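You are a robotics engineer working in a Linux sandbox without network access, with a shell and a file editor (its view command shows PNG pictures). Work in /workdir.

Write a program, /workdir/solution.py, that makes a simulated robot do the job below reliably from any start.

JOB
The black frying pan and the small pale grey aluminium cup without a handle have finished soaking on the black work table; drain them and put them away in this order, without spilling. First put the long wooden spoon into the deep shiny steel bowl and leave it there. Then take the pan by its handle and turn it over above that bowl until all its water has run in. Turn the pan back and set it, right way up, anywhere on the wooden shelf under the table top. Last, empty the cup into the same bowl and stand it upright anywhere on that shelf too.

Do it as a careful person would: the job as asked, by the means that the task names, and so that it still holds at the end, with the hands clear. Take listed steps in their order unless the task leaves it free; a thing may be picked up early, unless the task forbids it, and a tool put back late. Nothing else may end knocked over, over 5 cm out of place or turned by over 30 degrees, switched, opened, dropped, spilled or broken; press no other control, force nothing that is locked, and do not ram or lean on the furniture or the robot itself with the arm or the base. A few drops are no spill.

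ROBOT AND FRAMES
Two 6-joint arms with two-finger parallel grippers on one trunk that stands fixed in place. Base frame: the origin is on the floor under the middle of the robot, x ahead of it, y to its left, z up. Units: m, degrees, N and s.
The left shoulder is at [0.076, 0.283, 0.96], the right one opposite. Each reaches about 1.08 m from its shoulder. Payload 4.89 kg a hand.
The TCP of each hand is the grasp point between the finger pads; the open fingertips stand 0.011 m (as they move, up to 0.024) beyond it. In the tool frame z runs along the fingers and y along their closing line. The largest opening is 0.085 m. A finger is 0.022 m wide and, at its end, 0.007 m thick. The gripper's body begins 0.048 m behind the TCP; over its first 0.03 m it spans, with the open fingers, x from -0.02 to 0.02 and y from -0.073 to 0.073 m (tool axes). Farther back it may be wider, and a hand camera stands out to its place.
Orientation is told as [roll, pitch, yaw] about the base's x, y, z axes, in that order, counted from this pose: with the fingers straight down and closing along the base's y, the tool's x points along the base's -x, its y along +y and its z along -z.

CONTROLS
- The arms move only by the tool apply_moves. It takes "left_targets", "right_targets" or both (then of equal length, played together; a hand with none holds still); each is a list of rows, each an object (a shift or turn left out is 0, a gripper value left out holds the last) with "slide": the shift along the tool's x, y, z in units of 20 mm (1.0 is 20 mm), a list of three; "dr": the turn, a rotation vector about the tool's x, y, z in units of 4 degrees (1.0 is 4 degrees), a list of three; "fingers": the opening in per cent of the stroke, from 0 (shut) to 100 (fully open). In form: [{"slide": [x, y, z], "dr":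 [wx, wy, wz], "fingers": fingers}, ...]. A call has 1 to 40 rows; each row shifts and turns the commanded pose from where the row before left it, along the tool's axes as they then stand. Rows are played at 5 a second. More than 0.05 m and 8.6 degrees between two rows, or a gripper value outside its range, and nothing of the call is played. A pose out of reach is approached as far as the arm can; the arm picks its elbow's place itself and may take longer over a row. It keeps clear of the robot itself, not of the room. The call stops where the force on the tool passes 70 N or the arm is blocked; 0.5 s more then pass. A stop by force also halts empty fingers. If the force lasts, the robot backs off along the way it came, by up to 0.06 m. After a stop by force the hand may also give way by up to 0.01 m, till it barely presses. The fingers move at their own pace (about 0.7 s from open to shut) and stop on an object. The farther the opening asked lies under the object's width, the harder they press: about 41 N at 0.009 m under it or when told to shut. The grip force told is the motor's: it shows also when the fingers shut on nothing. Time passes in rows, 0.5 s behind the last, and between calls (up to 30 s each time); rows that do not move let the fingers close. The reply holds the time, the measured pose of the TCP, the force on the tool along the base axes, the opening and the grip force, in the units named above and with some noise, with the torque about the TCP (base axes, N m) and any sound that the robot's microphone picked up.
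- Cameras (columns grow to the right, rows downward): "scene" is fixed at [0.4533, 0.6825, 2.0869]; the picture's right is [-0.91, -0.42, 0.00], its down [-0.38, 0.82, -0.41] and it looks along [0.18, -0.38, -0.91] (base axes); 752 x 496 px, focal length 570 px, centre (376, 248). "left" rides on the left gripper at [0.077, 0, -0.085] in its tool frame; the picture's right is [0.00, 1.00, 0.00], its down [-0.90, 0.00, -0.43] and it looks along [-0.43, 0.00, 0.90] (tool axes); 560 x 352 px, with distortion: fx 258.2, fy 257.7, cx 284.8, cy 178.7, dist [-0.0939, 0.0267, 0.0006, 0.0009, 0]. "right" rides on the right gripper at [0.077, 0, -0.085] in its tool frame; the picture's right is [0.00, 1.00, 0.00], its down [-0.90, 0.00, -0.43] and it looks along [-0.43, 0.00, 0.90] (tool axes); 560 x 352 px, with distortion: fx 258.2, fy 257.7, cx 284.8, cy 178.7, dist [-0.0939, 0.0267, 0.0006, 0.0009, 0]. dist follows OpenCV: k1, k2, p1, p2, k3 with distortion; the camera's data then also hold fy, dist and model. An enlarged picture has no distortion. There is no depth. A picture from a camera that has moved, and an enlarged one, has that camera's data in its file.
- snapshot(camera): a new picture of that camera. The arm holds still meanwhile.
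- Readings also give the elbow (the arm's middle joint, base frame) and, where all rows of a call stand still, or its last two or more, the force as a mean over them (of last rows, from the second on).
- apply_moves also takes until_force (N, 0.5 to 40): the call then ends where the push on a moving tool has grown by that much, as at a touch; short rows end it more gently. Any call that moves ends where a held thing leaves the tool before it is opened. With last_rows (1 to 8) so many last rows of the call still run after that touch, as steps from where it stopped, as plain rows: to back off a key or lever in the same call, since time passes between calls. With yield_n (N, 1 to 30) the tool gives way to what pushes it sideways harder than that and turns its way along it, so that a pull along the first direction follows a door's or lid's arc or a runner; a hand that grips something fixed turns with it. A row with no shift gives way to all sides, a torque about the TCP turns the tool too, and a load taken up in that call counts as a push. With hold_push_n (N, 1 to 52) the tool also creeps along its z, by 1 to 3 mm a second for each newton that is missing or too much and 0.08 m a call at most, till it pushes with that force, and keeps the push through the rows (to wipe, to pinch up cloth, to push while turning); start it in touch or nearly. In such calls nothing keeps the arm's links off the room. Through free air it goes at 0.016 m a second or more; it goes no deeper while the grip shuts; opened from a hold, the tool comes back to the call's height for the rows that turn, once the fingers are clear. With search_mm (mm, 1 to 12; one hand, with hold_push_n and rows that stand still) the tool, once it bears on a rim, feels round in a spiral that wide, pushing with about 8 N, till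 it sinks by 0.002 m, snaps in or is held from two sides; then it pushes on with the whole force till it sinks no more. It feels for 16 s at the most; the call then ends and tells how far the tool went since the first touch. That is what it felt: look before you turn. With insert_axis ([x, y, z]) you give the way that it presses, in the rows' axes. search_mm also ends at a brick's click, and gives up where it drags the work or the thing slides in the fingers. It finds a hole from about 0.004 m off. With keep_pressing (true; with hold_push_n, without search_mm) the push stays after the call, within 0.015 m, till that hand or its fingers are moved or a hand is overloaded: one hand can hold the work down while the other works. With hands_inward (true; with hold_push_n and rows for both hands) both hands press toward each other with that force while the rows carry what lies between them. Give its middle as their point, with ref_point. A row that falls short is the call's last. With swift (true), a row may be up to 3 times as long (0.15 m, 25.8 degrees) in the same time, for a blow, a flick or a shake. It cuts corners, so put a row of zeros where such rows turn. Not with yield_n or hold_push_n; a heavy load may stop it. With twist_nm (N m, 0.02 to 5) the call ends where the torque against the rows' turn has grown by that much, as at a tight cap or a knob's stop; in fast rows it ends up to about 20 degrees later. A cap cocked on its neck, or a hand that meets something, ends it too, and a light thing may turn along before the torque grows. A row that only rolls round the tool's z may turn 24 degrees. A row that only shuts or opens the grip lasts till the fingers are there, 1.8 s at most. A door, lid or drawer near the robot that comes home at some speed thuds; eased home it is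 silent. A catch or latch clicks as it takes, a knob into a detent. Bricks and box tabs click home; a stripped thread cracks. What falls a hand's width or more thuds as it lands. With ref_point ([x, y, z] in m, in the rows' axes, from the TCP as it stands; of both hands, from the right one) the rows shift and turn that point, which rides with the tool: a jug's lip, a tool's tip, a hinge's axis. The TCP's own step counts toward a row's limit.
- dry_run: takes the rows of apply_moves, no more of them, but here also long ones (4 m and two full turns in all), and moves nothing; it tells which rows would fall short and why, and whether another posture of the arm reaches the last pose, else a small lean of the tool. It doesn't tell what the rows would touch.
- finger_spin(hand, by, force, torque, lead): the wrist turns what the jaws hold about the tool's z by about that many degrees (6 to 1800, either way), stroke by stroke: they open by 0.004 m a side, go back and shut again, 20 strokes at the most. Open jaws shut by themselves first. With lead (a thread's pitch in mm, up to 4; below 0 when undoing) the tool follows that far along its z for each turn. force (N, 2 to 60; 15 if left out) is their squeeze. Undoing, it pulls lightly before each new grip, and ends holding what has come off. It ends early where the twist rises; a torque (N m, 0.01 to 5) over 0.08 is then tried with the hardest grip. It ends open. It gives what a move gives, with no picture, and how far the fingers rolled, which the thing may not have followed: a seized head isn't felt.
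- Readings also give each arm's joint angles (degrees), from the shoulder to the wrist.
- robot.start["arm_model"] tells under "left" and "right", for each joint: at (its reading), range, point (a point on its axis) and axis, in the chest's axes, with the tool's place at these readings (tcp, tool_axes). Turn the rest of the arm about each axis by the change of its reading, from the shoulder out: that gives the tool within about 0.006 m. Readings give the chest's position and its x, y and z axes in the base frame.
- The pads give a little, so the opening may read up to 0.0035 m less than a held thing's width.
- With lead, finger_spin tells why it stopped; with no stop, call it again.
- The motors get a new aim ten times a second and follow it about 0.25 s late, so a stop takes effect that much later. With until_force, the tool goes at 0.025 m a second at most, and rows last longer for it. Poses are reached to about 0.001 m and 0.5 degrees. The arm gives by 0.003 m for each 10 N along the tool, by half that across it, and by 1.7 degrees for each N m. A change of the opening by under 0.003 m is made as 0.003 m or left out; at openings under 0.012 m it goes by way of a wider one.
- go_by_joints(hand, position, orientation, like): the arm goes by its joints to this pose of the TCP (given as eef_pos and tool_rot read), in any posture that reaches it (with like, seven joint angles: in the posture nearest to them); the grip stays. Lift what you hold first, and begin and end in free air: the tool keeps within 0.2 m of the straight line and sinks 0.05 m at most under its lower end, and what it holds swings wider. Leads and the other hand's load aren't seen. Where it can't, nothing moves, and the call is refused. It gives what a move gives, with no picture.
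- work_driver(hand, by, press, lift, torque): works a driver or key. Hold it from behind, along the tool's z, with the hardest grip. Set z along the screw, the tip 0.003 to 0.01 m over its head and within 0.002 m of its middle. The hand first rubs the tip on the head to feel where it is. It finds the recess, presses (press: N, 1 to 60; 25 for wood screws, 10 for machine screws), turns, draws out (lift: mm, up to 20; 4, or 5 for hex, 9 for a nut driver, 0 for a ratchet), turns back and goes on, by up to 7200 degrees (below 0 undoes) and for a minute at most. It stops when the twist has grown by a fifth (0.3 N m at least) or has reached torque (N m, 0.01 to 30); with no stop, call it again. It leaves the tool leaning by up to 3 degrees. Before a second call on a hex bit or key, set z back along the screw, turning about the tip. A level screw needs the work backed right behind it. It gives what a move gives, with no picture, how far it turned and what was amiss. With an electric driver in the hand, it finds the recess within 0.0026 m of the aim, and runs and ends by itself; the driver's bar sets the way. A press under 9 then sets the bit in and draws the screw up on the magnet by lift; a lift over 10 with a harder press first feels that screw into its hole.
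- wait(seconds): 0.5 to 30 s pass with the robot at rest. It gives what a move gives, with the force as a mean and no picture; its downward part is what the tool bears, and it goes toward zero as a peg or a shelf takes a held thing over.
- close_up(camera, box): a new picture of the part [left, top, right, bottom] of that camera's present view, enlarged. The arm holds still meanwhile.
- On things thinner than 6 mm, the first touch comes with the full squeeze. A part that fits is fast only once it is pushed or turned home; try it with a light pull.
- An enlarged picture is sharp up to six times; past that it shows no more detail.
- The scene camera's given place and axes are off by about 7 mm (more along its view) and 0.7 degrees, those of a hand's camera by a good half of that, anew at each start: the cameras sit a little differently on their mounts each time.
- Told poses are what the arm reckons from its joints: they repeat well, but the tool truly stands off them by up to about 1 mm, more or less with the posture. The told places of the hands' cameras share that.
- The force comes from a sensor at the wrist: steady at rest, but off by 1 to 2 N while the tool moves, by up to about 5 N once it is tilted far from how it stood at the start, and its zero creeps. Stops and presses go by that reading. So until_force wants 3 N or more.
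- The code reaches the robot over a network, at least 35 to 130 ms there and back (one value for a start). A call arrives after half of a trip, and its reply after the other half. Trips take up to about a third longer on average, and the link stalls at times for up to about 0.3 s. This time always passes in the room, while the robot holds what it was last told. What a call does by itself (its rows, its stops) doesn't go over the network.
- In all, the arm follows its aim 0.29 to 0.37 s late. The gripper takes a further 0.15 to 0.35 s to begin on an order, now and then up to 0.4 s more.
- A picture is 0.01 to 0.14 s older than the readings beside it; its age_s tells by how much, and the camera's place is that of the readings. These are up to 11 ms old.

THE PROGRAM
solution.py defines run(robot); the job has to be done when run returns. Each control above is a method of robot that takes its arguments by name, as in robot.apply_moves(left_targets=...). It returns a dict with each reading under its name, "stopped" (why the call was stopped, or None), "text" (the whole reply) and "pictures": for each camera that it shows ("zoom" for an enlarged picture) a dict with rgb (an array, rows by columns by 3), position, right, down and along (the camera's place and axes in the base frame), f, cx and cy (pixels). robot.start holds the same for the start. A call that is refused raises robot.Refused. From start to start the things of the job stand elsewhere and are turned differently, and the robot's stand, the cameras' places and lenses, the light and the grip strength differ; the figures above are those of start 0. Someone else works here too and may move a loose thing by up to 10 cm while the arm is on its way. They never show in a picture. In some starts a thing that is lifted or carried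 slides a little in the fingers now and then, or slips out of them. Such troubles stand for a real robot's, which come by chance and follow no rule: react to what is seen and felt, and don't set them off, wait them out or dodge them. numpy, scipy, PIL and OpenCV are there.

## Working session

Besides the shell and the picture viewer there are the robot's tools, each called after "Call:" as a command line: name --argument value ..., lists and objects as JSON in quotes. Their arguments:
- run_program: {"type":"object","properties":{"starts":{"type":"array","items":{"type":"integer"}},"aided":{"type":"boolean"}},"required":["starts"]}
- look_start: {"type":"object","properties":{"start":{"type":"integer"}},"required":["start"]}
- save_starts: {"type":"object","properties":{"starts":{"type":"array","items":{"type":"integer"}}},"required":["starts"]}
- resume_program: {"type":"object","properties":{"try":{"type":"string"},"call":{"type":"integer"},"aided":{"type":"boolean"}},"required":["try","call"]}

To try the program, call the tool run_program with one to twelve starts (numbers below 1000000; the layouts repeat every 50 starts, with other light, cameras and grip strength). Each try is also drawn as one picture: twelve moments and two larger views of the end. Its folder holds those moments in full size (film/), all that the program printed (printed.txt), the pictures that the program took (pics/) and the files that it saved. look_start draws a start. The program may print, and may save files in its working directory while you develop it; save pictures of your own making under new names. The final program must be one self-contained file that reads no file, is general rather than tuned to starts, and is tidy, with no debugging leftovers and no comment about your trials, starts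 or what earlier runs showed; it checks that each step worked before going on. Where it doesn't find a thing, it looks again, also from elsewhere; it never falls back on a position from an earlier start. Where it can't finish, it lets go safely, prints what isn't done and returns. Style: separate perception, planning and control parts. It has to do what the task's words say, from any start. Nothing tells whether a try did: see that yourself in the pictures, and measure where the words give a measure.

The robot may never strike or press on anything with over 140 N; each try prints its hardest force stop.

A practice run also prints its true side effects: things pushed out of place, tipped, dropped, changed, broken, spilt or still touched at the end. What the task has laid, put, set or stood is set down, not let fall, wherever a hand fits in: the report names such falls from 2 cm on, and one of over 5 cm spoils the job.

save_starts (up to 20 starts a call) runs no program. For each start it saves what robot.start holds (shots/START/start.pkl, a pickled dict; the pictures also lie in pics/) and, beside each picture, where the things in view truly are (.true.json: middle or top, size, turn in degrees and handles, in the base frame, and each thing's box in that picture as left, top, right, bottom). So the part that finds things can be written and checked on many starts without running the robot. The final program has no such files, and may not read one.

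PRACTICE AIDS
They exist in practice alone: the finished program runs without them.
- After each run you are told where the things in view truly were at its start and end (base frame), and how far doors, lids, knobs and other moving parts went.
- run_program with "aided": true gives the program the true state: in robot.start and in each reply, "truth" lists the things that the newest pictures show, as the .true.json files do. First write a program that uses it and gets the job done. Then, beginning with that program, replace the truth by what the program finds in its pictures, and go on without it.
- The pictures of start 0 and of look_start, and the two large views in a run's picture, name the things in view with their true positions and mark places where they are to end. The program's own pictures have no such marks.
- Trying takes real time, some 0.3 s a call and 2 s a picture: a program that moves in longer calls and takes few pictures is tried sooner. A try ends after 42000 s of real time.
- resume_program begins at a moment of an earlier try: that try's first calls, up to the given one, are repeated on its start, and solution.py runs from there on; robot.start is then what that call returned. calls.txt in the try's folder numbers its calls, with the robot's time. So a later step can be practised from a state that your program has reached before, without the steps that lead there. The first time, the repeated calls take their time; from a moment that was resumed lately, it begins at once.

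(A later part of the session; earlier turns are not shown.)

```bash
cd /workdir; head -c 29000 src/f_job.py
```

```text
# ================================================================================================
# The job
# ================================================================================================
# The range of openings that each hand reads while it has a proper hold.
SPOON_HOLD, CUP_HOLD, WALL_HOLD = {LEFT: (0.006, 0.018)}, {LEFT: (0.05, 0.083)}, {LEFT: (-0.005, 0.01)}
PINCH_HOLD, PAN_HOLD = {LEFT: (0.017, 0.03)}, {RIGHT: (0.02, 0.036), LEFT: (0.013, 0.026)}
# How wide the jaws come at a thing and leave it.
WALL_OPENING, HANDLE_OPENING, PINCH_OPENING = 0.03, 0.046, 0.055
TRIES, NEAR = 4, 0.45


class Job:
    """The steps of the job. A step that meets trouble lets go, and is begun again with a new look."""

    def __init__(self, robot):
        self.robot, self.control = robot, Control(robot)
        self.cameras = Cameras(robot, self.control)
        self.planner = Planner(robot.start, self.control.aims)
        self.room, self.aims = self.planner.room, self.control.aims
        self.places, self.scene_places, self.spoon_heading = {}, {}, None
        self.load, self.hold, self.grips, self.engaged = None, {}, {}, {}
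        self.drained, self.unladen = set(), 0.0

    def attempt(self, step):
        for _ in range(TRIES):
            try:
                step()
                return True
            except (Trouble, self.robot.Refused) as trouble:
                print(f'Trouble: {trouble}')
                self.recover()
        return False

    def recover(self):
        """Put back what is still held, and take the hands clear."""
        for action in (self.put_back, self.let_go):
            try:
                action()
            except (Trouble, self.robot.Refused) as trouble:
                print(f'Trouble: {trouble}')

    def put_back(self):
        if self.control.loaded and any(self.control.holds(side, widths) for side, widths in self.hold.items()):
            try:
                self.control.go_back()
            finally:
                self.control.lower_to_touch(0.01, 3)

    # --- Looking ---------------------------------------------------------------------------------
    def note(self, thing, pose):
        self.places[thing] = pose
        if thing is not SPOON:
            self.room.add_vessel(thing, pose)
        if thing is BOWL and self.spoon_heading is not None:
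            self.room.add_spoon(spoon_in_bowl(pose, self.spoon_heading, SPOON_REST))

    def on_table(self, vessel):
        return place(self.places[vessel])[2] > TABLE_TOP

    def sees(self, vessel, *cameras):
        """Whether one of these cameras shows the vessel. A distant look only corrects its place where it has moved."""
        known = self.places[vessel]
        for camera in cameras:
            view = self.cameras.view(camera, place(known))
            if view is None:
                continue
            if self.load in (PAN, CUP):
                view.hide(carry_points(self.held(), body(self.load)))
            pose = find_vessel([view], vessel, known)
            if pose is None:
                continue
            earlier = [known]
            if camera == SCENE:
                earlier.append(self.scene_places.get(vessel, known))
                self.scene_places[vessel] = pose
            if np.linalg.norm(view.eye - place(pose)) < NEAR or all(displacement(vessel, it, pose) > MOVED for it in earlier):
                self.note(vessel, pose)
            return True
        return False

    def has_moved(self, vessel, *cameras):
        known = self.places[vessel]
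        return self.sees(vessel, *cameras) and displacement(vessel, known, self.places[vessel]) > MOVED

    def confirm(self, vessel, camera):
        known = self.places[vessel]
        if not self.sees(vessel, camera) or displacement(vessel, known, self.places[vessel]) > MOVED:
            raise Trouble(f'the {vessel.name} is not where it was')

    def looks(self, side, target, distance, dips=(75, 55)):
        """Take a hand's camera to one viewpoint after the other."""
        for pose in islice(self.planner.viewpoints(side, target, distance, dips), 3):
            self.fly(side, pose, STROKE)
            yield

    def find(self, vessel, side, distance=0.36, dips=(75, 55)):
        middle = place(self.places[vessel] @ shift(0.05 if vessel is PAN else 0.0))
        if not any(self.sees(vessel, side) for _ in self.looks(side, middle, distance, dips)):
            raise Trouble(f'the {vessel.name} is not to be seen')

    def watch_bowl(self):
        """Post the right hand where it sees the bowl."""
        self.fly(RIGHT, self.planner.lookout(self.places[BOWL]), STROKE)
        if not self.sees(BOWL, RIGHT, SCENE):
            self.find(BOWL, RIGHT)
            self.fly(RIGHT, self.planner.lookout(self.places[BOWL]))

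    # --- Handling --------------------------------------------------------------------------------
    def fly(self, side, goal, opening=None, ignore=()):
        if max(np.divide(difference(self.aims[side], goal), (0.002, 1))) > 1:
            self.control.follow(self.planner.transit(side, goal, ignore=ignore), BRISK, opening)

    def set_wrist(self, flipped):
        """Change the left arm's posture, high up before the table."""
        arm = self.planner.arms[LEFT]
        poses = {False: shift(self.planner.edge - 0.07, 0.45, 1.3) @ FINGERS_DOWN,
                 True: shift(self.planner.edge - 0.02, 0.4, 1.25) @ turn(Z, -15) @ CUP_GRIP}
        arm.flipped = self.control.flipped(LEFT)
        if arm.flipped != flipped:
            self.fly(LEFT, poses[arm.flipped])
            arm.flipped = flipped
            self.control.go_by_joints(LEFT, poses[flipped], arm.joints(poses[flipped][None])[0])
            if self.control.flipped(LEFT) != flipped:
                raise Trouble('the left wrist did not turn over')

    def take(self, thing, pose, grips, hold, opening):
        """Feel the last stretch towards the thing at this pose, and grip it."""
        self.engaged = {side: opening for side in grips}
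        if self.control.feel_towards({side: pose @ grip for side, grip in grips.items()}, 6):
            raise Trouble('a hand met something on its way')
        if hold is PAN_HOLD:
            self.control.set_opening(BOTH, 0.034)
        self.load, self.hold, self.grips = thing, hold, dict(grips)
        self.control.grip(tuple(hold))
        self.unladen = self.control.weight()
        self.check_hold()

    def check_hold(self):
        for side, widths in self.hold.items():
            if not self.control.holds(side, widths):
                raise Trouble(f'the {side} hand has no proper hold')

    def held(self):
        """The pose of what is held."""
        return self.aims[LEFT] @ inverse(self.grips[LEFT])

    def carry(self, path, pace):
        self.control.follow(holding(path, self.grips), pace)
        self.check_hold()

    def carry_to(self, goal, pace):
        self.carry(straight(self.held(), goal), pace)

    def let_go(self, distance=STAND_OFF):
        """Open, keep in mind where the thing was left or lost, and back off."""
        engaged, load, self.engaged, self.load = self.engaged, self.load, {}, None
        if load is not None:
            self.note(load, self.held() if load is SPOON else standing(load, self.held()))
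            self.control.release(max(engaged.values()))
        if engaged:
            self.control.go({side: self.aims[side] @ shift(z=-distance) for side in engaged}, CAREFUL)

    def within_reach(self, pour):
        """The pour, with its tilt cut where the robot would not go that far."""
        for tilt in np.arange(pour.tilt, 99, -6):
            poses = pour.poses(self.places[BOWL], np.linspace(0, tilt + 3, 36))
            if self.control.reaches({side: poses @ grip for side, grip in self.grips.items()}):
                return replace(pour, tilt=tilt)
        raise Trouble(f'the {self.load.name} cannot be turned over here')

    def pour(self, pour, pace_back):
        """Turn the held vessel over, let it run dry and turn it back."""
        pour, bowl, steps_so_far = self.within_reach(pour), self.places[BOWL], len(self.control.way_back)
        poses = pour.poses(bowl, pour.tilts(ROWS_PER_SECOND))
        self.control.play_all({side: poses @ grip for side, grip in self.grips.items()})
        self.check_hold()
        self.control.wait(1.5)
        self.drained.add(self.load)
        self.carry(lambda fractions: pour.poses(bowl, pour.tilt * (1 - fractions)), pace_back)
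        del self.control.way_back[steps_so_far:]

    def feel_down(self, depth, force):
        if not self.control.lower_to_touch(depth, force):
            raise Trouble(f'the {self.load.name} found nothing to stand on')

    def set_cup_down(self):
        self.carry_to(moved(standing(CUP, self.held()), 0.02 * Z), CAREFUL)
        self.feel_down(0.05, 3)
        self.let_go(0.1)

    def set_pan_down(self):
        """The pan may touch with its nose first, so the hands sink on till they no longer bear it."""
        self.feel_down(OVER_SPOT + 0.03, 5)
        for _ in range(24):
            if self.control.weight() - self.unladen < 4:
                return self.let_go()
            self.carry_to(moved(self.held(), -0.0025 * Z), CREEPING)
        raise Trouble('the shelf does not take the pan over')

    # --- Steps -----------------------------------------------------------------------------------
    def survey(self):
        """Find the table's edge, the vessels and the spoon, looking down with both hands."""
        for number, (x, ys) in enumerate(((0.55, (0.5, -0.03)), (0.5, (0.7, -0.15)), (0.55, (0.25, -0.3)))):
            self.control.go({side: shift(x, y, 1.3) @ FINGERS_DOWN for side, y in zip(BOTH, ys)}, BRISK, STROKE)
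            views = [self.cameras.hand(side) for side in BOTH]
            self.planner.edge = self.planner.edge or find_table_edge(views[0])
            if self.planner.edge is None:
                continue
            middle, reach = (self.planner.edge + 0.14, np.mean(ys)), (0.135, 0.75)
            for thing in {PAN, BOWL, CUP, SPOON} - set(self.places):
                pose = (find_lying_spoon(views, middle, reach) if thing is SPOON
                        else find_vessel(views, thing, shift(*middle, TABLE_TOP + thing.height), reach))
                if pose is not None:
                    self.note(thing, pose)
            if len(self.places) == 4:
                self.cameras.errors[SCENE] = aim_error(self.cameras.whole_scene, self.places)
                return self.room.add_table(self.planner.edge)
        raise Trouble('not all things are to be seen')

    def survey_shelf(self):
        """Find the free part of the shelf, looking under the table's edge."""
        self.watch_bowl()
        for aside in (0.1, -0.1, 0.25):
            eye = shift(self.planner.edge - 0.14, place(self.places[PAN])[1] + aside, TABLE_TOP - 0.01)
            self.fly(LEFT, eye @ turn(Y, -20) @ FINGERS_DOWN)
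            self.planner.shelf = find_shelf(self.cameras.hand(LEFT))
            if self.planner.shelf is not None:
                return self.room.add_shelf(self.planner.shelf)
        raise Trouble('the shelf is not to be seen')

    def find_spoon(self):
        """The views that show the spoon lying about; none where it is in the bowl."""
        middle = place(self.places[SPOON] @ shift(SPOON_LENGTH / 2)) * (1, 1, 0) + (TABLE_TOP + PAN.height) * Z
        for _ in self.looks(LEFT, middle, 0.4):
            views = [self.cameras.hand(LEFT)]
            if self.sees_spoon_in_bowl(views):
                return []
            spoon = find_lying_spoon(views, middle, 0.25)
            if spoon is not None:
                self.note(SPOON, spoon)
                return views
        raise Trouble('the spoon is not to be seen')

    def sees_spoon_in_bowl(self, views):
        spoon = find_spoon_in_bowl(views, self.places[BOWL])
        if spoon is not None:
            self.spoon_heading = heading(spoon)
            self.note(BOWL, self.places[BOWL])
        return spoon is not None

    def put_spoon_into_bowl(self):
        self.set_wrist(False)
        self.sees(BOWL, RIGHT, SCENE)
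        views = self.find_spoon()
        if views:
            self.lower_spoon_into_bowl(self.pick_spoon(views))
            self.let_go(0.1)
            if not self.sees_spoon_in_bowl([self.cameras.hand(LEFT)]) and self.find_spoon():
                raise Trouble('the spoon is not in the bowl')

    def pick_spoon(self, views):
        """Come down on the spoon, looking again on the way, and lift it. Tells which way it is to lean in the bowl."""
        spoon = self.places[SPOON]
        grip, angle = self.planner.spoon_place(spoon, spoon_grips(spoon), self.places)
        self.fly(LEFT, spoon @ grip @ shift(z=-SPOON_RISE), HANDLE_OPENING, ('low things',))
        for stand_off in (0.05, None):
            views.append(self.cameras.hand(LEFT))
            seen = fit_spoon(views[-1:], spoon[None])
            if seen is None or difference(seen @ grip, spoon @ grip)[0] > 2 * MOVED:
                raise Trouble('the spoon is not where it was')
            agreed = fit_spoon(views, seen[None])
            spoon = seen if agreed is None else agreed
            if stand_off:
                self.engaged = {LEFT: HANDLE_OPENING}
                self.control.go({LEFT: spoon @ grip @ shift(z=-stand_off)}, CAREFUL)
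        self.take(SPOON, spoon, {LEFT: grip}, SPOON_HOLD, HANDLE_OPENING)
        self.carry_to(moved(spoon, SPOON_RISE * Z), CARRYING)
        return angle

    def lower_spoon_into_bowl(self, angle):
        for _ in range(TRIES):
            goal = spoon_in_bowl(self.places[BOWL], angle, SPOON_LEAN)
            load = carry_points(inverse(self.grips[LEFT]), np.outer(np.linspace(0, SPOON_LENGTH, 8), X))
            self.control.follow(self.planner.transit(LEFT, moved(goal, SPOON_RISE * Z) @ self.grips[LEFT], load), CARRYING)
            self.check_hold()
            if not self.has_moved(BOWL, RIGHT, SCENE):
                self.carry_to(moved(goal, 0.03 * Z), CAREFUL)
                self.control.lower_to_touch(0.045, 3)
                if not self.has_moved(BOWL, RIGHT, SCENE):
                    return self.check_hold()
                self.carry_to(moved(goal, SPOON_RISE * Z), CAREFUL)
            _, angle = self.planner.spoon_place(self.places[SPOON], [self.grips[LEFT]], self.places)
        raise Trouble('the bowl does not stay in its place')

    def turn_pan(self):
        """Slide the pan round on the table till both hands have room at its handle."""
        self.set_wrist(False)
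        self.watch_bowl()
        for _ in range(TRIES):
            self.find(PAN, LEFT)
            for vessel in (BOWL, CUP):
                self.sees(vessel, RIGHT, SCENE)
            if least(self.planner.lifting_margins(self.places[PAN])) > 0.01:
                return
            grip, _ = self.planner.pan_slide(self.places)
            self.fly(LEFT, self.places[PAN] @ grip @ shift(z=-OVER_HANDLE), PINCH_OPENING, ('low things',))
            self.confirm(PAN, LEFT)
            self.control.go({LEFT: self.places[PAN] @ grip @ shift(z=-0.05)}, CAREFUL)
            self.take(PAN, self.places[PAN], {LEFT: grip}, PINCH_HOLD, PINCH_OPENING)
            self.carry(self.planner.pan_slide(self.places)[1], SLIDING)
            self.let_go(0.1)
        raise Trouble('the pan does not come within reach of both hands')

    def lift_pan(self):
        """Grip the handle with both hands and raise the pan. Gives a function that makes up for the arms' give."""
        pan = self.places[PAN]
        self.set_wrist(True)
        for side, grip in PAN_GRIPS.items():
            self.fly(side, pan @ grip @ shift(z=-STAND_OFF), HANDLE_OPENING)
        if self.has_moved(PAN, SCENE):
            raise Trouble('the pan is not where it was')
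        self.take(PAN, pan, PAN_GRIPS, PAN_HOLD, HANDLE_OPENING)
        gripped = {side: self.control.pose(side) for side in BOTH}

        def level_up():
            now = pan_in_hands(pan, gripped, {side: self.control.pose(side) for side in BOTH})
            self.grips = {side: inverse(now) @ self.aims[side] for side in BOTH}
        pivot = shift(*handle_point(0.175))
        self.carry_to(moved(pan, 0.025 * Z) @ pivot @ turn(Y, 2.5) @ inverse(pivot), CREEPING)
        if self.control.weight() - self.unladen < 3:
            raise Trouble('the pan has not come up')
        level_up()
        self.carry_to(moved(pan, 0.035 * Z), CREEPING)
        return level_up

    def drain_pan(self, level_up):
        self.sees(BOWL, SCENE)
        for _ in range(TRIES):
            pour = self.planner.pan_pour(self.grips, self.places[BOWL])
            start = pour.poses(self.places[BOWL], [0])[0]
            self.carry(self.planner.pan_to_bowl(self.grips, self.held(), moved(start, OVER_SPOON * Z)), STEADY)
            if not self.has_moved(BOWL, SCENE, RIGHT):
                level_up()
                self.carry_to(start, STEADY)
                if not self.has_moved(BOWL, SCENE):
                    self.pour(pour, TWO_HANDED)
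                    level_up()
                    return self.carry_to(moved(start, 0.04 * Z), CAREFUL)
        raise Trouble('the bowl does not stay in its place')

    def carry_pan_to_shelf(self):
        """Should the handle's end slip from the right hand, the left one carries the empty pan on."""
        route = self.planner.pan_to_shelf(self.grips, self.held())
        try:
            self.carry(route, TWO_HANDED)
        except Trouble:
            if self.control.holds(RIGHT, PAN_HOLD[RIGHT]):
                raise
            self.hold = {LEFT: PAN_HOLD[LEFT]}
            self.check_hold()
            self.control.set_opening([RIGHT], PINCH_OPENING)
            self.carry(rest_of(route, self.held()), STEADY)

    def drain_and_shelve_pan(self):
        if self.on_table(PAN):
            self.turn_pan()
            level_up = self.lift_pan()
            if PAN not in self.drained:
                self.drain_pan(level_up)
            self.carry_pan_to_shelf()
            self.set_pan_down()
        self.find(PAN, RIGHT, 0.5, (35, 45, 25))

    def fetch_cup(self):
        """Take the cup by its wall and stand it where the hand can come at it from the side."""
        self.set_wrist(False)
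        self.find(CUP, LEFT)
        grip, spot = self.planner.cup_fetch(self.places[CUP], self.places[BOWL])
        self.fly(LEFT, self.places[CUP] @ grip @ shift(z=-0.11), WALL_OPENING, ('low things',))
        self.confirm(CUP, LEFT)
        self.control.go({LEFT: self.places[CUP] @ grip @ shift(z=-0.04)}, CAREFUL)
        self.take(CUP, self.places[CUP], {LEFT: grip}, WALL_HOLD, WALL_OPENING)
        self.carry(self.planner.cup_route(self.grips, self.held(), moved(spot, OVER_SPOT * Z)), STEADY)
        self.set_cup_down()
        self.confirm(CUP, LEFT)

    def lift_cup(self):
        self.watch_bowl()
        if not self.sees(CUP, SCENE, RIGHT):
            self.find(CUP, RIGHT)
            self.watch_bowl()
        if self.planner.cup_approach(self.places[CUP])[1] < 0.012:
            self.fetch_cup()
        self.set_wrist(True)
        facing = turn(Z, self.planner.cup_approach(self.places[CUP])[0])

        def cup():
            return shift(*place(self.places[CUP])) @ facing
        self.fly(LEFT, moved(cup() @ CUP_GRIP @ shift(z=-0.11), 0.06 * Z), STROKE)
        self.confirm(CUP, LEFT)
        self.engaged = {LEFT: STROKE}
        self.control.go({LEFT: cup() @ CUP_GRIP @ shift(z=-0.06)}, CAREFUL)
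        self.confirm(CUP, LEFT)
        self.take(CUP, cup(), {LEFT: CUP_GRIP}, CUP_HOLD, STROKE)
        self.carry_to(moved(cup(), 0.03 * Z), STEADY)

    def look_at_cup_in_hand(self):
        self.grips[LEFT] = cup_grip_now(self.cameras.hand(LEFT), self.aims[LEFT], self.grips[LEFT])

    def drain_cup(self):
        self.look_at_cup_in_hand()
        for _ in range(TRIES):
            pour = self.planner.cup_pour(self.grips, self.held(), self.places[BOWL])
            start = pour.poses(self.places[BOWL], [0])[0]
            self.carry(self.planner.cup_route(self.grips, self.held(), start), STEADY)
            self.look_at_cup_in_hand()
            if not self.has_moved(BOWL, RIGHT, SCENE):
                self.carry_to(start, STEADY)
                return self.pour(pour, CARRYING)
        raise Trouble('the bowl does not stay in its place')

    def drain_and_shelve_cup(self):
        if self.on_table(CUP):
            self.lift_cup()
            if CUP not in self.drained:
                self.drain_cup()
            self.carry(self.planner.cup_to_shelf(self.grips, self.held()), CARRYING)
            self.look_at_cup_in_hand()
            self.set_cup_down()
        if not self.sees(CUP, LEFT):
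            self.find(CUP, LEFT, 0.35, (30, 40))


def run(robot):
    job = Job(robot)
    steps_in_order = (('find the things', job.survey), ('find the shelf', job.survey_shelf),
                      ('put the spoon into the bowl', job.put_spoon_into_bowl),
                      ('drain the pan and set it on the shelf', job.drain_and_shelve_pan),
                      ('empty the cup and stand it on the shelf', job.drain_and_shelve_cup))
    for number, (_, step) in enumerate(steps_in_order):
        if not job.attempt(step):
            print('Not done: ' + '; '.join(name for name, _ in steps_in_order[number:]))
            return
    print('Done: the spoon is in the bowl, and the pan and the cup stand drained on the shelf.')
```

```bash
cd /workdir; cat src/b_perception.py
```

```text
# ================================================================================================
# Perception: the known shape of a thing is laid over the pictures and moved till it fits best
# ================================================================================================
def blurred(image, sigma):
    return cv2.GaussianBlur(image, (0, 0), sigma)


def edge_map(rgb):
    """Strength of edges and thin lines relative to their surroundings, with their direction as a doubled angle."""
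    gy, gx = np.gradient(blurred(np.log(rgb.mean(2) + 15), 0.7))
    (gxy, gxx), gyy = np.gradient(2 * gx), np.gradient(2 * gy, axis=0)
    energy = gx ** 2 + gy ** 2 + gxx ** 2 + gyy ** 2 + 2 * gxy ** 2
    directed = np.dstack([gx ** 2 - gy ** 2 + gxx ** 2 - gyy ** 2, 2 * (gx * gy + gxy * (gxx + gyy))])
    return directed / (energy + blurred(energy, 5) + 1e-4)[..., None]


def tints(rgb):
    """Warmth (red over blue) and hue (0 is red, 1 yellow) of colours, whatever their brightness."""
    red, green, blue = np.moveaxis(np.log(blurred(rgb, 0.6) + 8), 2, 0)
    return red - blue, (green - blue) / np.maximum(red - blue, 0.05)


def wood_map(rgb):
    """How much the colour is that of wood, from 0 to 1."""
    warmth, hue = tints(rgb)
    return np.clip((warmth - 0.15) / 0.35, 0, 1) * np.clip((0.3 - np.abs(hue - 0.57)) / 0.12, 0, 1)


def look_up(image, pixels):
    return cv2.remap(image, pixels, None, cv2.INTER_LINEAR)


def level_grid(xs, ys, z):
    return np.dstack(np.broadcast_arrays(xs[:, None], ys, z))


def told_camera(picture):
    camera = shift(*picture['position'])
    camera[:3, :3] = np.transpose([picture[name] for name in ('right', 'down', 'along')])
    return camera


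class View:
    """A picture in which points of the room can be looked up. The error is the camera's pose in its told frame."""

    def __init__(self, picture, error=np.eye(4)):
        self.picture, self.maps = picture, {}
        self.rgb = picture['rgb'].astype(np.float32)
        camera = told_camera(picture) @ error
        self.axes, self.eye = camera[:3, :3].T, place(camera)
        self.free = np.pad(np.ones(np.subtract(self.rgb.shape[:2], 4), np.float32), 2)

    def pixels(self, points):
        local = ((points - self.eye) @ self.axes.T).astype(np.float32)
        depth = np.maximum(local[..., 2], 0.4 * np.linalg.norm(local, axis=-1))
        x, y = local[..., 0] / depth, local[..., 1] / depth
        k1, k2, p1, p2, k3 = self.picture.get('dist', [0] * 5)
        r2 = x * x + y * y
        gain = 1 + r2 * (k1 + r2 * (k2 + r2 * k3))
        u = self.picture['f'] * (x * gain + 2 * p1 * x * y + p2 * (r2 + 2 * x * x))
        v = self.picture.get('fy', self.picture['f']) * (y * gain + 2 * p2 * x * y + p1 * (r2 + 2 * y * y))
        pixels = np.stack([u + self.picture['cx'], v + self.picture['cy']], -1)
        return np.where(local[..., 2:] > 0, pixels, -1).astype(np.float32)

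    def hide(self, points):
        """Leave out the part of the picture that a body with these corners covers."""
        pixels = self.pixels(points)
        if np.all(pixels != -1):
            cv2.fillConvexPoly(self.free, cv2.convexHull(pixels.astype(np.int32)), 0)

    def map(self, kind, blur):
        blur = round(2 * np.clip(blur, 0.5, 10)) / 2
        if (kind, blur) not in self.maps:
            self.maps[kind, blur] = blurred(kind(self.rgb), blur)
        return self.maps[kind, blur]

    def scale(self, points):
        """Pixels to the metre at these points."""
        return self.picture['f'] / np.linalg.norm(np.reshape(points, (-1, 3))[::7].mean(0) - self.eye)


class HandView(View):
    """A hand camera's picture, less what the hand's own fingers cover."""

    def __init__(self, picture, error, opening):
        super().__init__(picture, error)
        self.tool = told_camera(picture) @ inverse(CAMERA)
        gap, tip = opening / 2, 0.024 - 0.013 * (opening / STROKE) ** 2
        finger = list(product((-0.013, 0.013), (gap - 0.003, gap + 0.011), (tip - 0.045, tip + 0.003)))
        linkage = [*product((-0.016, 0.016), (gap, gap + 0.025), (tip - 0.04,)),
                   *product((-0.02, 0.02), (0.01, 0.075), (-0.06,))]
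        for part, side in product((finger, linkage), (1, -1)):
            self.hide(carry_points(self.tool, np.array(part) * (1, side, 1)))


class Edges:
    """A shape of short pieces of edge, from lines given as (points, radii). A radius marks one side of a round rod."""

    def __init__(self, *lines):
        self.ends = np.vstack([points[1:] for points, _ in lines])
        self.middles = np.vstack([(points[1:] + points[:-1]) / 2 for points, _ in lines])
        self.radii = np.concatenate([np.broadcast_to(radii, len(points) - 1) for points, radii in lines])[:, None]

    def evidence(self, view, poses, slack):
        """For each pose and piece: how well the picture agrees, and whether it shows that place."""
        points = carry_points(poses, self.middles)
        along = carry_points(poses, self.ends) - points
        if self.radii.any():
            points += self.radii * unit(np.cross(along, points - view.eye))
        pixels = view.pixels(points)
        du, dv = np.moveaxis(view.pixels(points + 0.2 * along) - pixels, -1, 0)
        edges = look_up(view.map(edge_map, slack * view.scale(points)), pixels)
        agreement = (edges[..., 0] * (dv * dv - du * du) - edges[..., 1] * 2 * du * dv) / (du * du + dv * dv + 1e-9)
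        return agreement, look_up(view.free, pixels)


class Wood:
    """A long wooden shape, from its half widths along its x: wood lies just inside its outline, and none outside."""

    def __init__(self, half_widths, length):
        self.points = np.array([(x, side * y) for x, y in half_widths for side in (1, -1)] + [(0, 0), (length, 0)] * 2)
        self.outward = np.array([(0, side) for _ in half_widths for side in (1, -1)] + [(-1, 0), (1, 0)] * 2)

    def evidence(self, view, poses, slack):
        origins, along = place(poses)[:, None], poses[:, None, :3, 0]
        across, scale = unit(np.cross(along, origins - view.eye)), view.scale(place(poses @ shift(SPOON_LENGTH / 2)))
        inner, outer = (view.pixels(origins + along * part[:, :1] + across * part[:, 1:]) for part in (
            self.points - 0.003 * self.outward, self.points + max(0.003, 2.5 / scale) * self.outward))
        wood = view.map(wood_map, max(slack, 0.0015) * scale)
        return look_up(wood, inner) - look_up(wood, outer), look_up(view.free, inner)


def circle(radius, count):
    return ring(radius, 0.0, count)[np.arange(count + 1) % count], 0.0


def segment(start, end, count):
    return np.linspace(start, end, count + 1), 0.0


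def handle_lines():
    """Both sides of the pan's handle, and the step from its bright neck to its black grip."""
    reaches = np.r_[np.linspace(0.144, 0.165, 5), np.linspace(0.175, 0.305, 14)]
    axis = np.array([handle_point(reach) for reach in reaches])
    radii = np.interp(reaches[1:], (0.165, 0.175, 0.26), (0.0095, 0.012, 0.015))
    return (axis, radii), (axis, -radii), segment(axis[4] + (0, -0.008, 0.006), axis[4] + (0, 0.008, 0.006), 4)


RIM_LINES = {PAN: circle(PAN.radius, 72), BOWL: circle(BOWL.radius - 0.0015, 64), CUP: circle(CUP.radius - 0.0005, 48)}
RIMS = {vessel: Edges(line) for vessel, line in RIM_LINES.items()}
HANDLE, WHOLE_PAN = Edges(*handle_lines()), Edges(RIM_LINES[PAN], *handle_lines())
SPOON = Wood([(x, 0.024 * np.sqrt(1 - (x / 0.0425 - 1) ** 2)) for x in np.linspace(0.007, 0.078, 8)]
             + [(x, SPOON_RADIUS) for x in np.linspace(0.1, SPOON_LENGTH - 0.007, 12)], SPOON_LENGTH)
LEAST_FIT = {PAN: 0.17, BOWL: 0.23, CUP: 0.3, HANDLE: 0.12, SPOON: 0.3}
# A thing counts as moved when it lies this far from where it was, and it must fit this much better to be taken so.
MOVED, DOUBT = 0.015, 0.06


def match(views, shape, poses, slack=0.0):
    """Mean evidence for the shape at each pose; what is hardly in view scores low."""
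    scores = []
    for chunk in np.array_split(poses, len(poses) // 4000 + 1):
        agreement, seen = np.swapaxes([shape.evidence(view, chunk, slack) for view in views], 0, 1)
        scores.append((agreement * seen).sum((0, 2)) / (seen.sum((0, 2)) + 0.3 * seen.shape[2]))
    return np.concatenate(scores)


def climb(score, values, spans, slack):
    """Refine values on ever finer grids. score takes rows of values and the slack (m) that the grid leaves."""
    grid = np.array(list(product((0, -1, 1), repeat=len(values)))) * spans
    for scale in 0.65 ** np.arange(8):
        for _ in range(3):
            options = values + grid * scale
            choice = score(options, slack * scale).argmax()
            values = options[choice]
            if choice == 0:
                break
    return values, score(values[None], 0.0)[0]


def peaks(options, scores, apart, count):
    """The best few options that lie apart from each other."""
    scores = scores.copy()
    for _ in range(count):
        if np.isfinite(scores.max()):
            option = options[scores.argmax()]
            scores[np.linalg.norm(options[:, :2] - option[:2], axis=1) < apart] = -np.inf
            yield option


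def mount_error(view):
    """The error of a hand's camera, told by the pale sides of the open fingers."""
    lines = []
    for side in (1, -1):
        corners = [(0.011, side * (STROKE / 2 + y), z)
                   for y, z in ((0.0014, 0.008), (0.0065, 0.008), (0.0065, -0.0265), (0.0014, -0.0265))]
        lines += [segment(corners[k - 1], corners[k], 3 if k % 2 else 7) for k in range(4)]
    fingers = Edges(*lines)

    def score(errors, slack):
        return fingers.evidence(view, view.tool @ shift(*-errors.T), slack)[0].mean(1)
    errors = np.array(list(product(*(np.arange(-most, most + 1) * 0.001 for most in (10, 10, 14)))))
    error, fit = climb(score, errors[score(errors, 0.0005).argmax()], 0.0006, 0.0004)
    return inverse(CAMERA) @ shift(*error * (fit > 0.3)) @ CAMERA


def aim_error(view, places):
    """The error of the scene camera, told by the vessels whose places the hands' cameras have measured."""
    camera = told_camera(view.picture)

    def errors(values):
        return spin(np.radians(values[:, :3])) @ shift(z=values[:, 3])

    def score(values, slack):
        changes = camera @ inverse(errors(values)) @ inverse(camera)
        fits = [match([view], shape, changes @ places[vessel], slack) for vessel, shape in {**RIMS, PAN: WHOLE_PAN}.items()]
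        return np.mean(fits, axis=0) - values ** 2 @ (0.003, 0.003, 0.005, 20)
    angles = np.arange(-2.1, 2.11, 0.15)
    options = np.array(list(product(angles, angles, (-0.8, 0, 0.8), (0,))))
    values, fit = climb(score, options[score(options, 0.0025).argmax()], (0.1, 0.1, 0.3, 0.008), 0.002)
    aim_error.fit = fit, values
    return errors(values[None])[0]


def find_table_edge(view):
    """Where the black table begins, seen from before and above it."""
    xs = view.eye[0] + np.arange(-0.05, 0.3, 0.001)
    pixels = view.pixels(level_grid(xs, view.eye[1] + np.linspace(-0.3, 0.3, 120), TABLE_TOP - TABLE_THICKNESS))
    profile = np.median(np.log(look_up(view.rgb, pixels).mean(2) + 15), axis=1)
    fall = np.convolve(profile, np.r_[[-1] * 8, [1] * 8] / 8, 'valid') + np.array(
        [np.median(profile[:k + 8]) - np.median(profile[k + 8:]) for k in range(len(xs) - 15)])
    return xs[fall.argmax() + 8] if fall.max() > 0.5 else None


@dataclass(frozen=True)
class Shelf:
    front: float
    right: float
    left: float
    taken: list      # the near right and far left corners of each thing that stands on it


def find_shelf(view):
    """The bare wood under the table, seen from before and above it."""
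    xs, ys = view.eye[0] + np.arange(0.15, 0.7, 0.005), view.eye[1] + np.arange(-0.8, 0.8, 0.005)
    pixels = view.pixels(level_grid(xs, ys, SHELF_TOP))
    rgb = blurred(look_up(view.rgb, pixels), 1)
    (warmth, hue), wooden = tints(rgb), wood_map(rgb) > 0.5
    if wooden.mean() < 0.08:
        return None
    bare = (warmth > np.median(warmth[wooden]) - 0.18) & (np.abs(hue - np.median(hue[wooden])) < 0.13)
    bare = cv2.medianBlur(bare.astype(np.uint8), 5) > 0
    first = np.argmax(bare.sum(1) > 0.6 * bare.sum(1).max())
    _, parts, stats, _ = cv2.connectedComponentsWithStats(bare[first + 2:first + 12].astype(np.uint8))
    columns = np.flatnonzero((parts == 1 + stats[1:, cv2.CC_STAT_AREA].argmax()).mean(0) > 0.7)[2:-2]
    if len(columns) < 80:
        return None
    blocked = (~bare & (look_up(view.free, pixels) > 0.5))[first + 4:, columns]
    _, _, stats, _ = cv2.connectedComponentsWithStats(blocked.astype(np.uint8))
    taken = [((xs[first + 4 + top], ys[columns[left]]), (2.0, ys[columns[left + width - 1]]))
             for left, top, width, _, area in stats[1:] if area > 30 and width > 3]
    lower_edge = (view.eye[2] - SHELF_TOP + SHELF_THICKNESS) / (view.eye[2] - SHELF_TOP)
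    return Shelf(view.eye[0] + (xs[first] - view.eye[0]) * lower_edge, ys[columns[0]], ys[columns[-1]], taken)


def looks_white(views, vessel, pose):
    inside = carry_points(pose, np.vstack([ring(vessel.radius * part, 0.0, 12) for part in (0.3, 0.6, 0.85)]))[None]
    for view in views:
        pixels = view.pixels(inside)
        tones = look_up(view.rgb, pixels).mean(2)[look_up(view.free, pixels) > 0.9]
        if len(tones) > 12 and np.median(tones) > 0.8 * np.percentile(view.rgb.mean(2), 90):
            return True
    return False


def find_vessel(views, vessel, guess, reach=0.13):
    """Pose of an upright vessel at the height of the guess and at most reach (x, y) from it, or None."""
    def poses(values):
        return shift(values[:, 0], values[:, 1], place(guess)[2]) @ turn(Z, values[:, 2:].sum(1))

    def scorer(shape):
        return lambda values, slack: match(views, shape, poses(values), slack)

    def refined(spot):
        values, fit = climb(scorer(RIMS[vessel]), spot, 0.003, 0.002)
        if vessel is PAN and fit > 0.7 * LEAST_FIT[PAN]:
            turns = np.array([[*values, angle] for angle in range(360)])
            angle = turns[scorer(HANDLE)(turns, 0.002).argmax()]
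            values, fit = climb(scorer(WHOLE_PAN), angle, (0.002, 0.002, 0.7), 0.0015)
            fit *= scorer(HANDLE)(values[None], 0.0)[0] > LEAST_FIT[HANDLE]
        pose = poses(values[None])[0]
        fit *= not (vessel is BOWL and looks_white(views, vessel, pose))
        return fit - DOUBT * (difference(guess, pose)[0] > MOVED), pose
    spots = place(guess)[:2] + list(product(*(np.arange(-part, part + 1e-6, 0.005) for part in np.ones(2) * reach)))
    fit, pose = max(map(refined, peaks(spots, scorer(RIMS[vessel])(spots, 0.0025), 0.02, 5)), key=lambda entry: entry[0])
    find_vessel.fit = fit
    return pose if fit > LEAST_FIT[vessel] else None


def spoon_poses(values):
    """Poses for rows of (x, y, z of its middle, heading, rise of its shaft)."""
    return shift(*values[:, :3].T) @ turn(Z, values[:, 3]) @ turn(Y, -values[:, 4]) @ shift(-SPOON_LENGTH / 2)


def fit_spoon(views, guesses):
    """The pose near one of these that fits the spoon best, or None. Height and rise change only for good reason."""
    def refined(guess):
        def score(values, slack):
            return match(views, SPOON, spoon_poses(values), slack) - np.abs(values - guess) @ (0, 0, 3, 0, 0.006)
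        return climb(score, guess, (0.004, 0.004, 0.004, 2, 2), 0.003)
    if not len(guesses):
        return None
    guesses = np.c_[place(guesses @ shift(SPOON_LENGTH / 2)), heading(guesses), np.degrees(np.arcsin(guesses[:, 2, 0]))]
    scores = match(views, SPOON, spoon_poses(guesses), 0.003)
    values, fit = max(map(refined, peaks(guesses, scores, 0.015, 3)), key=lambda entry: entry[1])
    fit_spoon.fit = fit
    return spoon_poses(values[None])[0] if fit > LEAST_FIT[SPOON] else None


def find_lying_spoon(views, middle, reach):
    """The spoon across the pan's rim or on the table, with its middle at most reach (x, y) from this place."""
    xs, ys = (centre + np.arange(-part, part + 1e-6, 0.005) for centre, part in zip(middle, np.ones(2) * reach))
    spots = []
    for z in (TABLE_TOP + PAN.height + 0.009, TABLE_TOP + 0.008):
        points = level_grid(xs, ys, z)
        thin = np.max([look_up(view.map(wood_map, 0.5) - view.map(wood_map, 0.012 * view.scale(points)), view.pixels(points))
                       for view in views], axis=0)
        spots += list(points[thin > 0.2])
    values = np.array([(*spot, angle, 0) for spot in spots for angle in range(0, 360, 4)])
    return fit_spoon(views, spoon_poses(values)) if spots else None


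def find_spoon_in_bowl(views, bowl):
    angles, rises = np.array(list(product(np.arange(0.0, 360, 3), (37, 42, 47)))).T
    spoon = fit_spoon(views, shift(*place(bowl)) @ turn(Z, angles) @ shift(-0.033, 0, 0.012 - BOWL.height) @ turn(Y, -rises))
    tip = None if spoon is None else place(spoon) - place(bowl)
    return spoon if spoon is not None and np.hypot(*tip[:2]) < 0.07 and tip[2] < -0.04 else None


def cup_grip_now(view, tool, grip):
    """The grip as it is after the cup may have slid or swung between the pads."""
    def poses(values):
        return tool @ shift(values[:, 0], 0, values[:, 1]) @ turn(Y, values[:, 2]) @ inverse(grip)

    def score(values, slack):
        return match([view], RIMS[CUP], poses(values), slack) - np.abs(values) @ (3, 3, 0.003)
    options = np.array(list(product(np.arange(-9, 10) * 0.004, np.arange(-5, 6) * 0.004, np.arange(-12, 13) * 3.0)))
    values, fit = climb(score, options[score(options, 0.002).argmax()], (0.002, 0.002, 1.5), 0.0015)
    cup_grip_now.fit = fit, values
    return inverse(poses(values[None])[0]) @ tool if fit > 0.25 else grip
```

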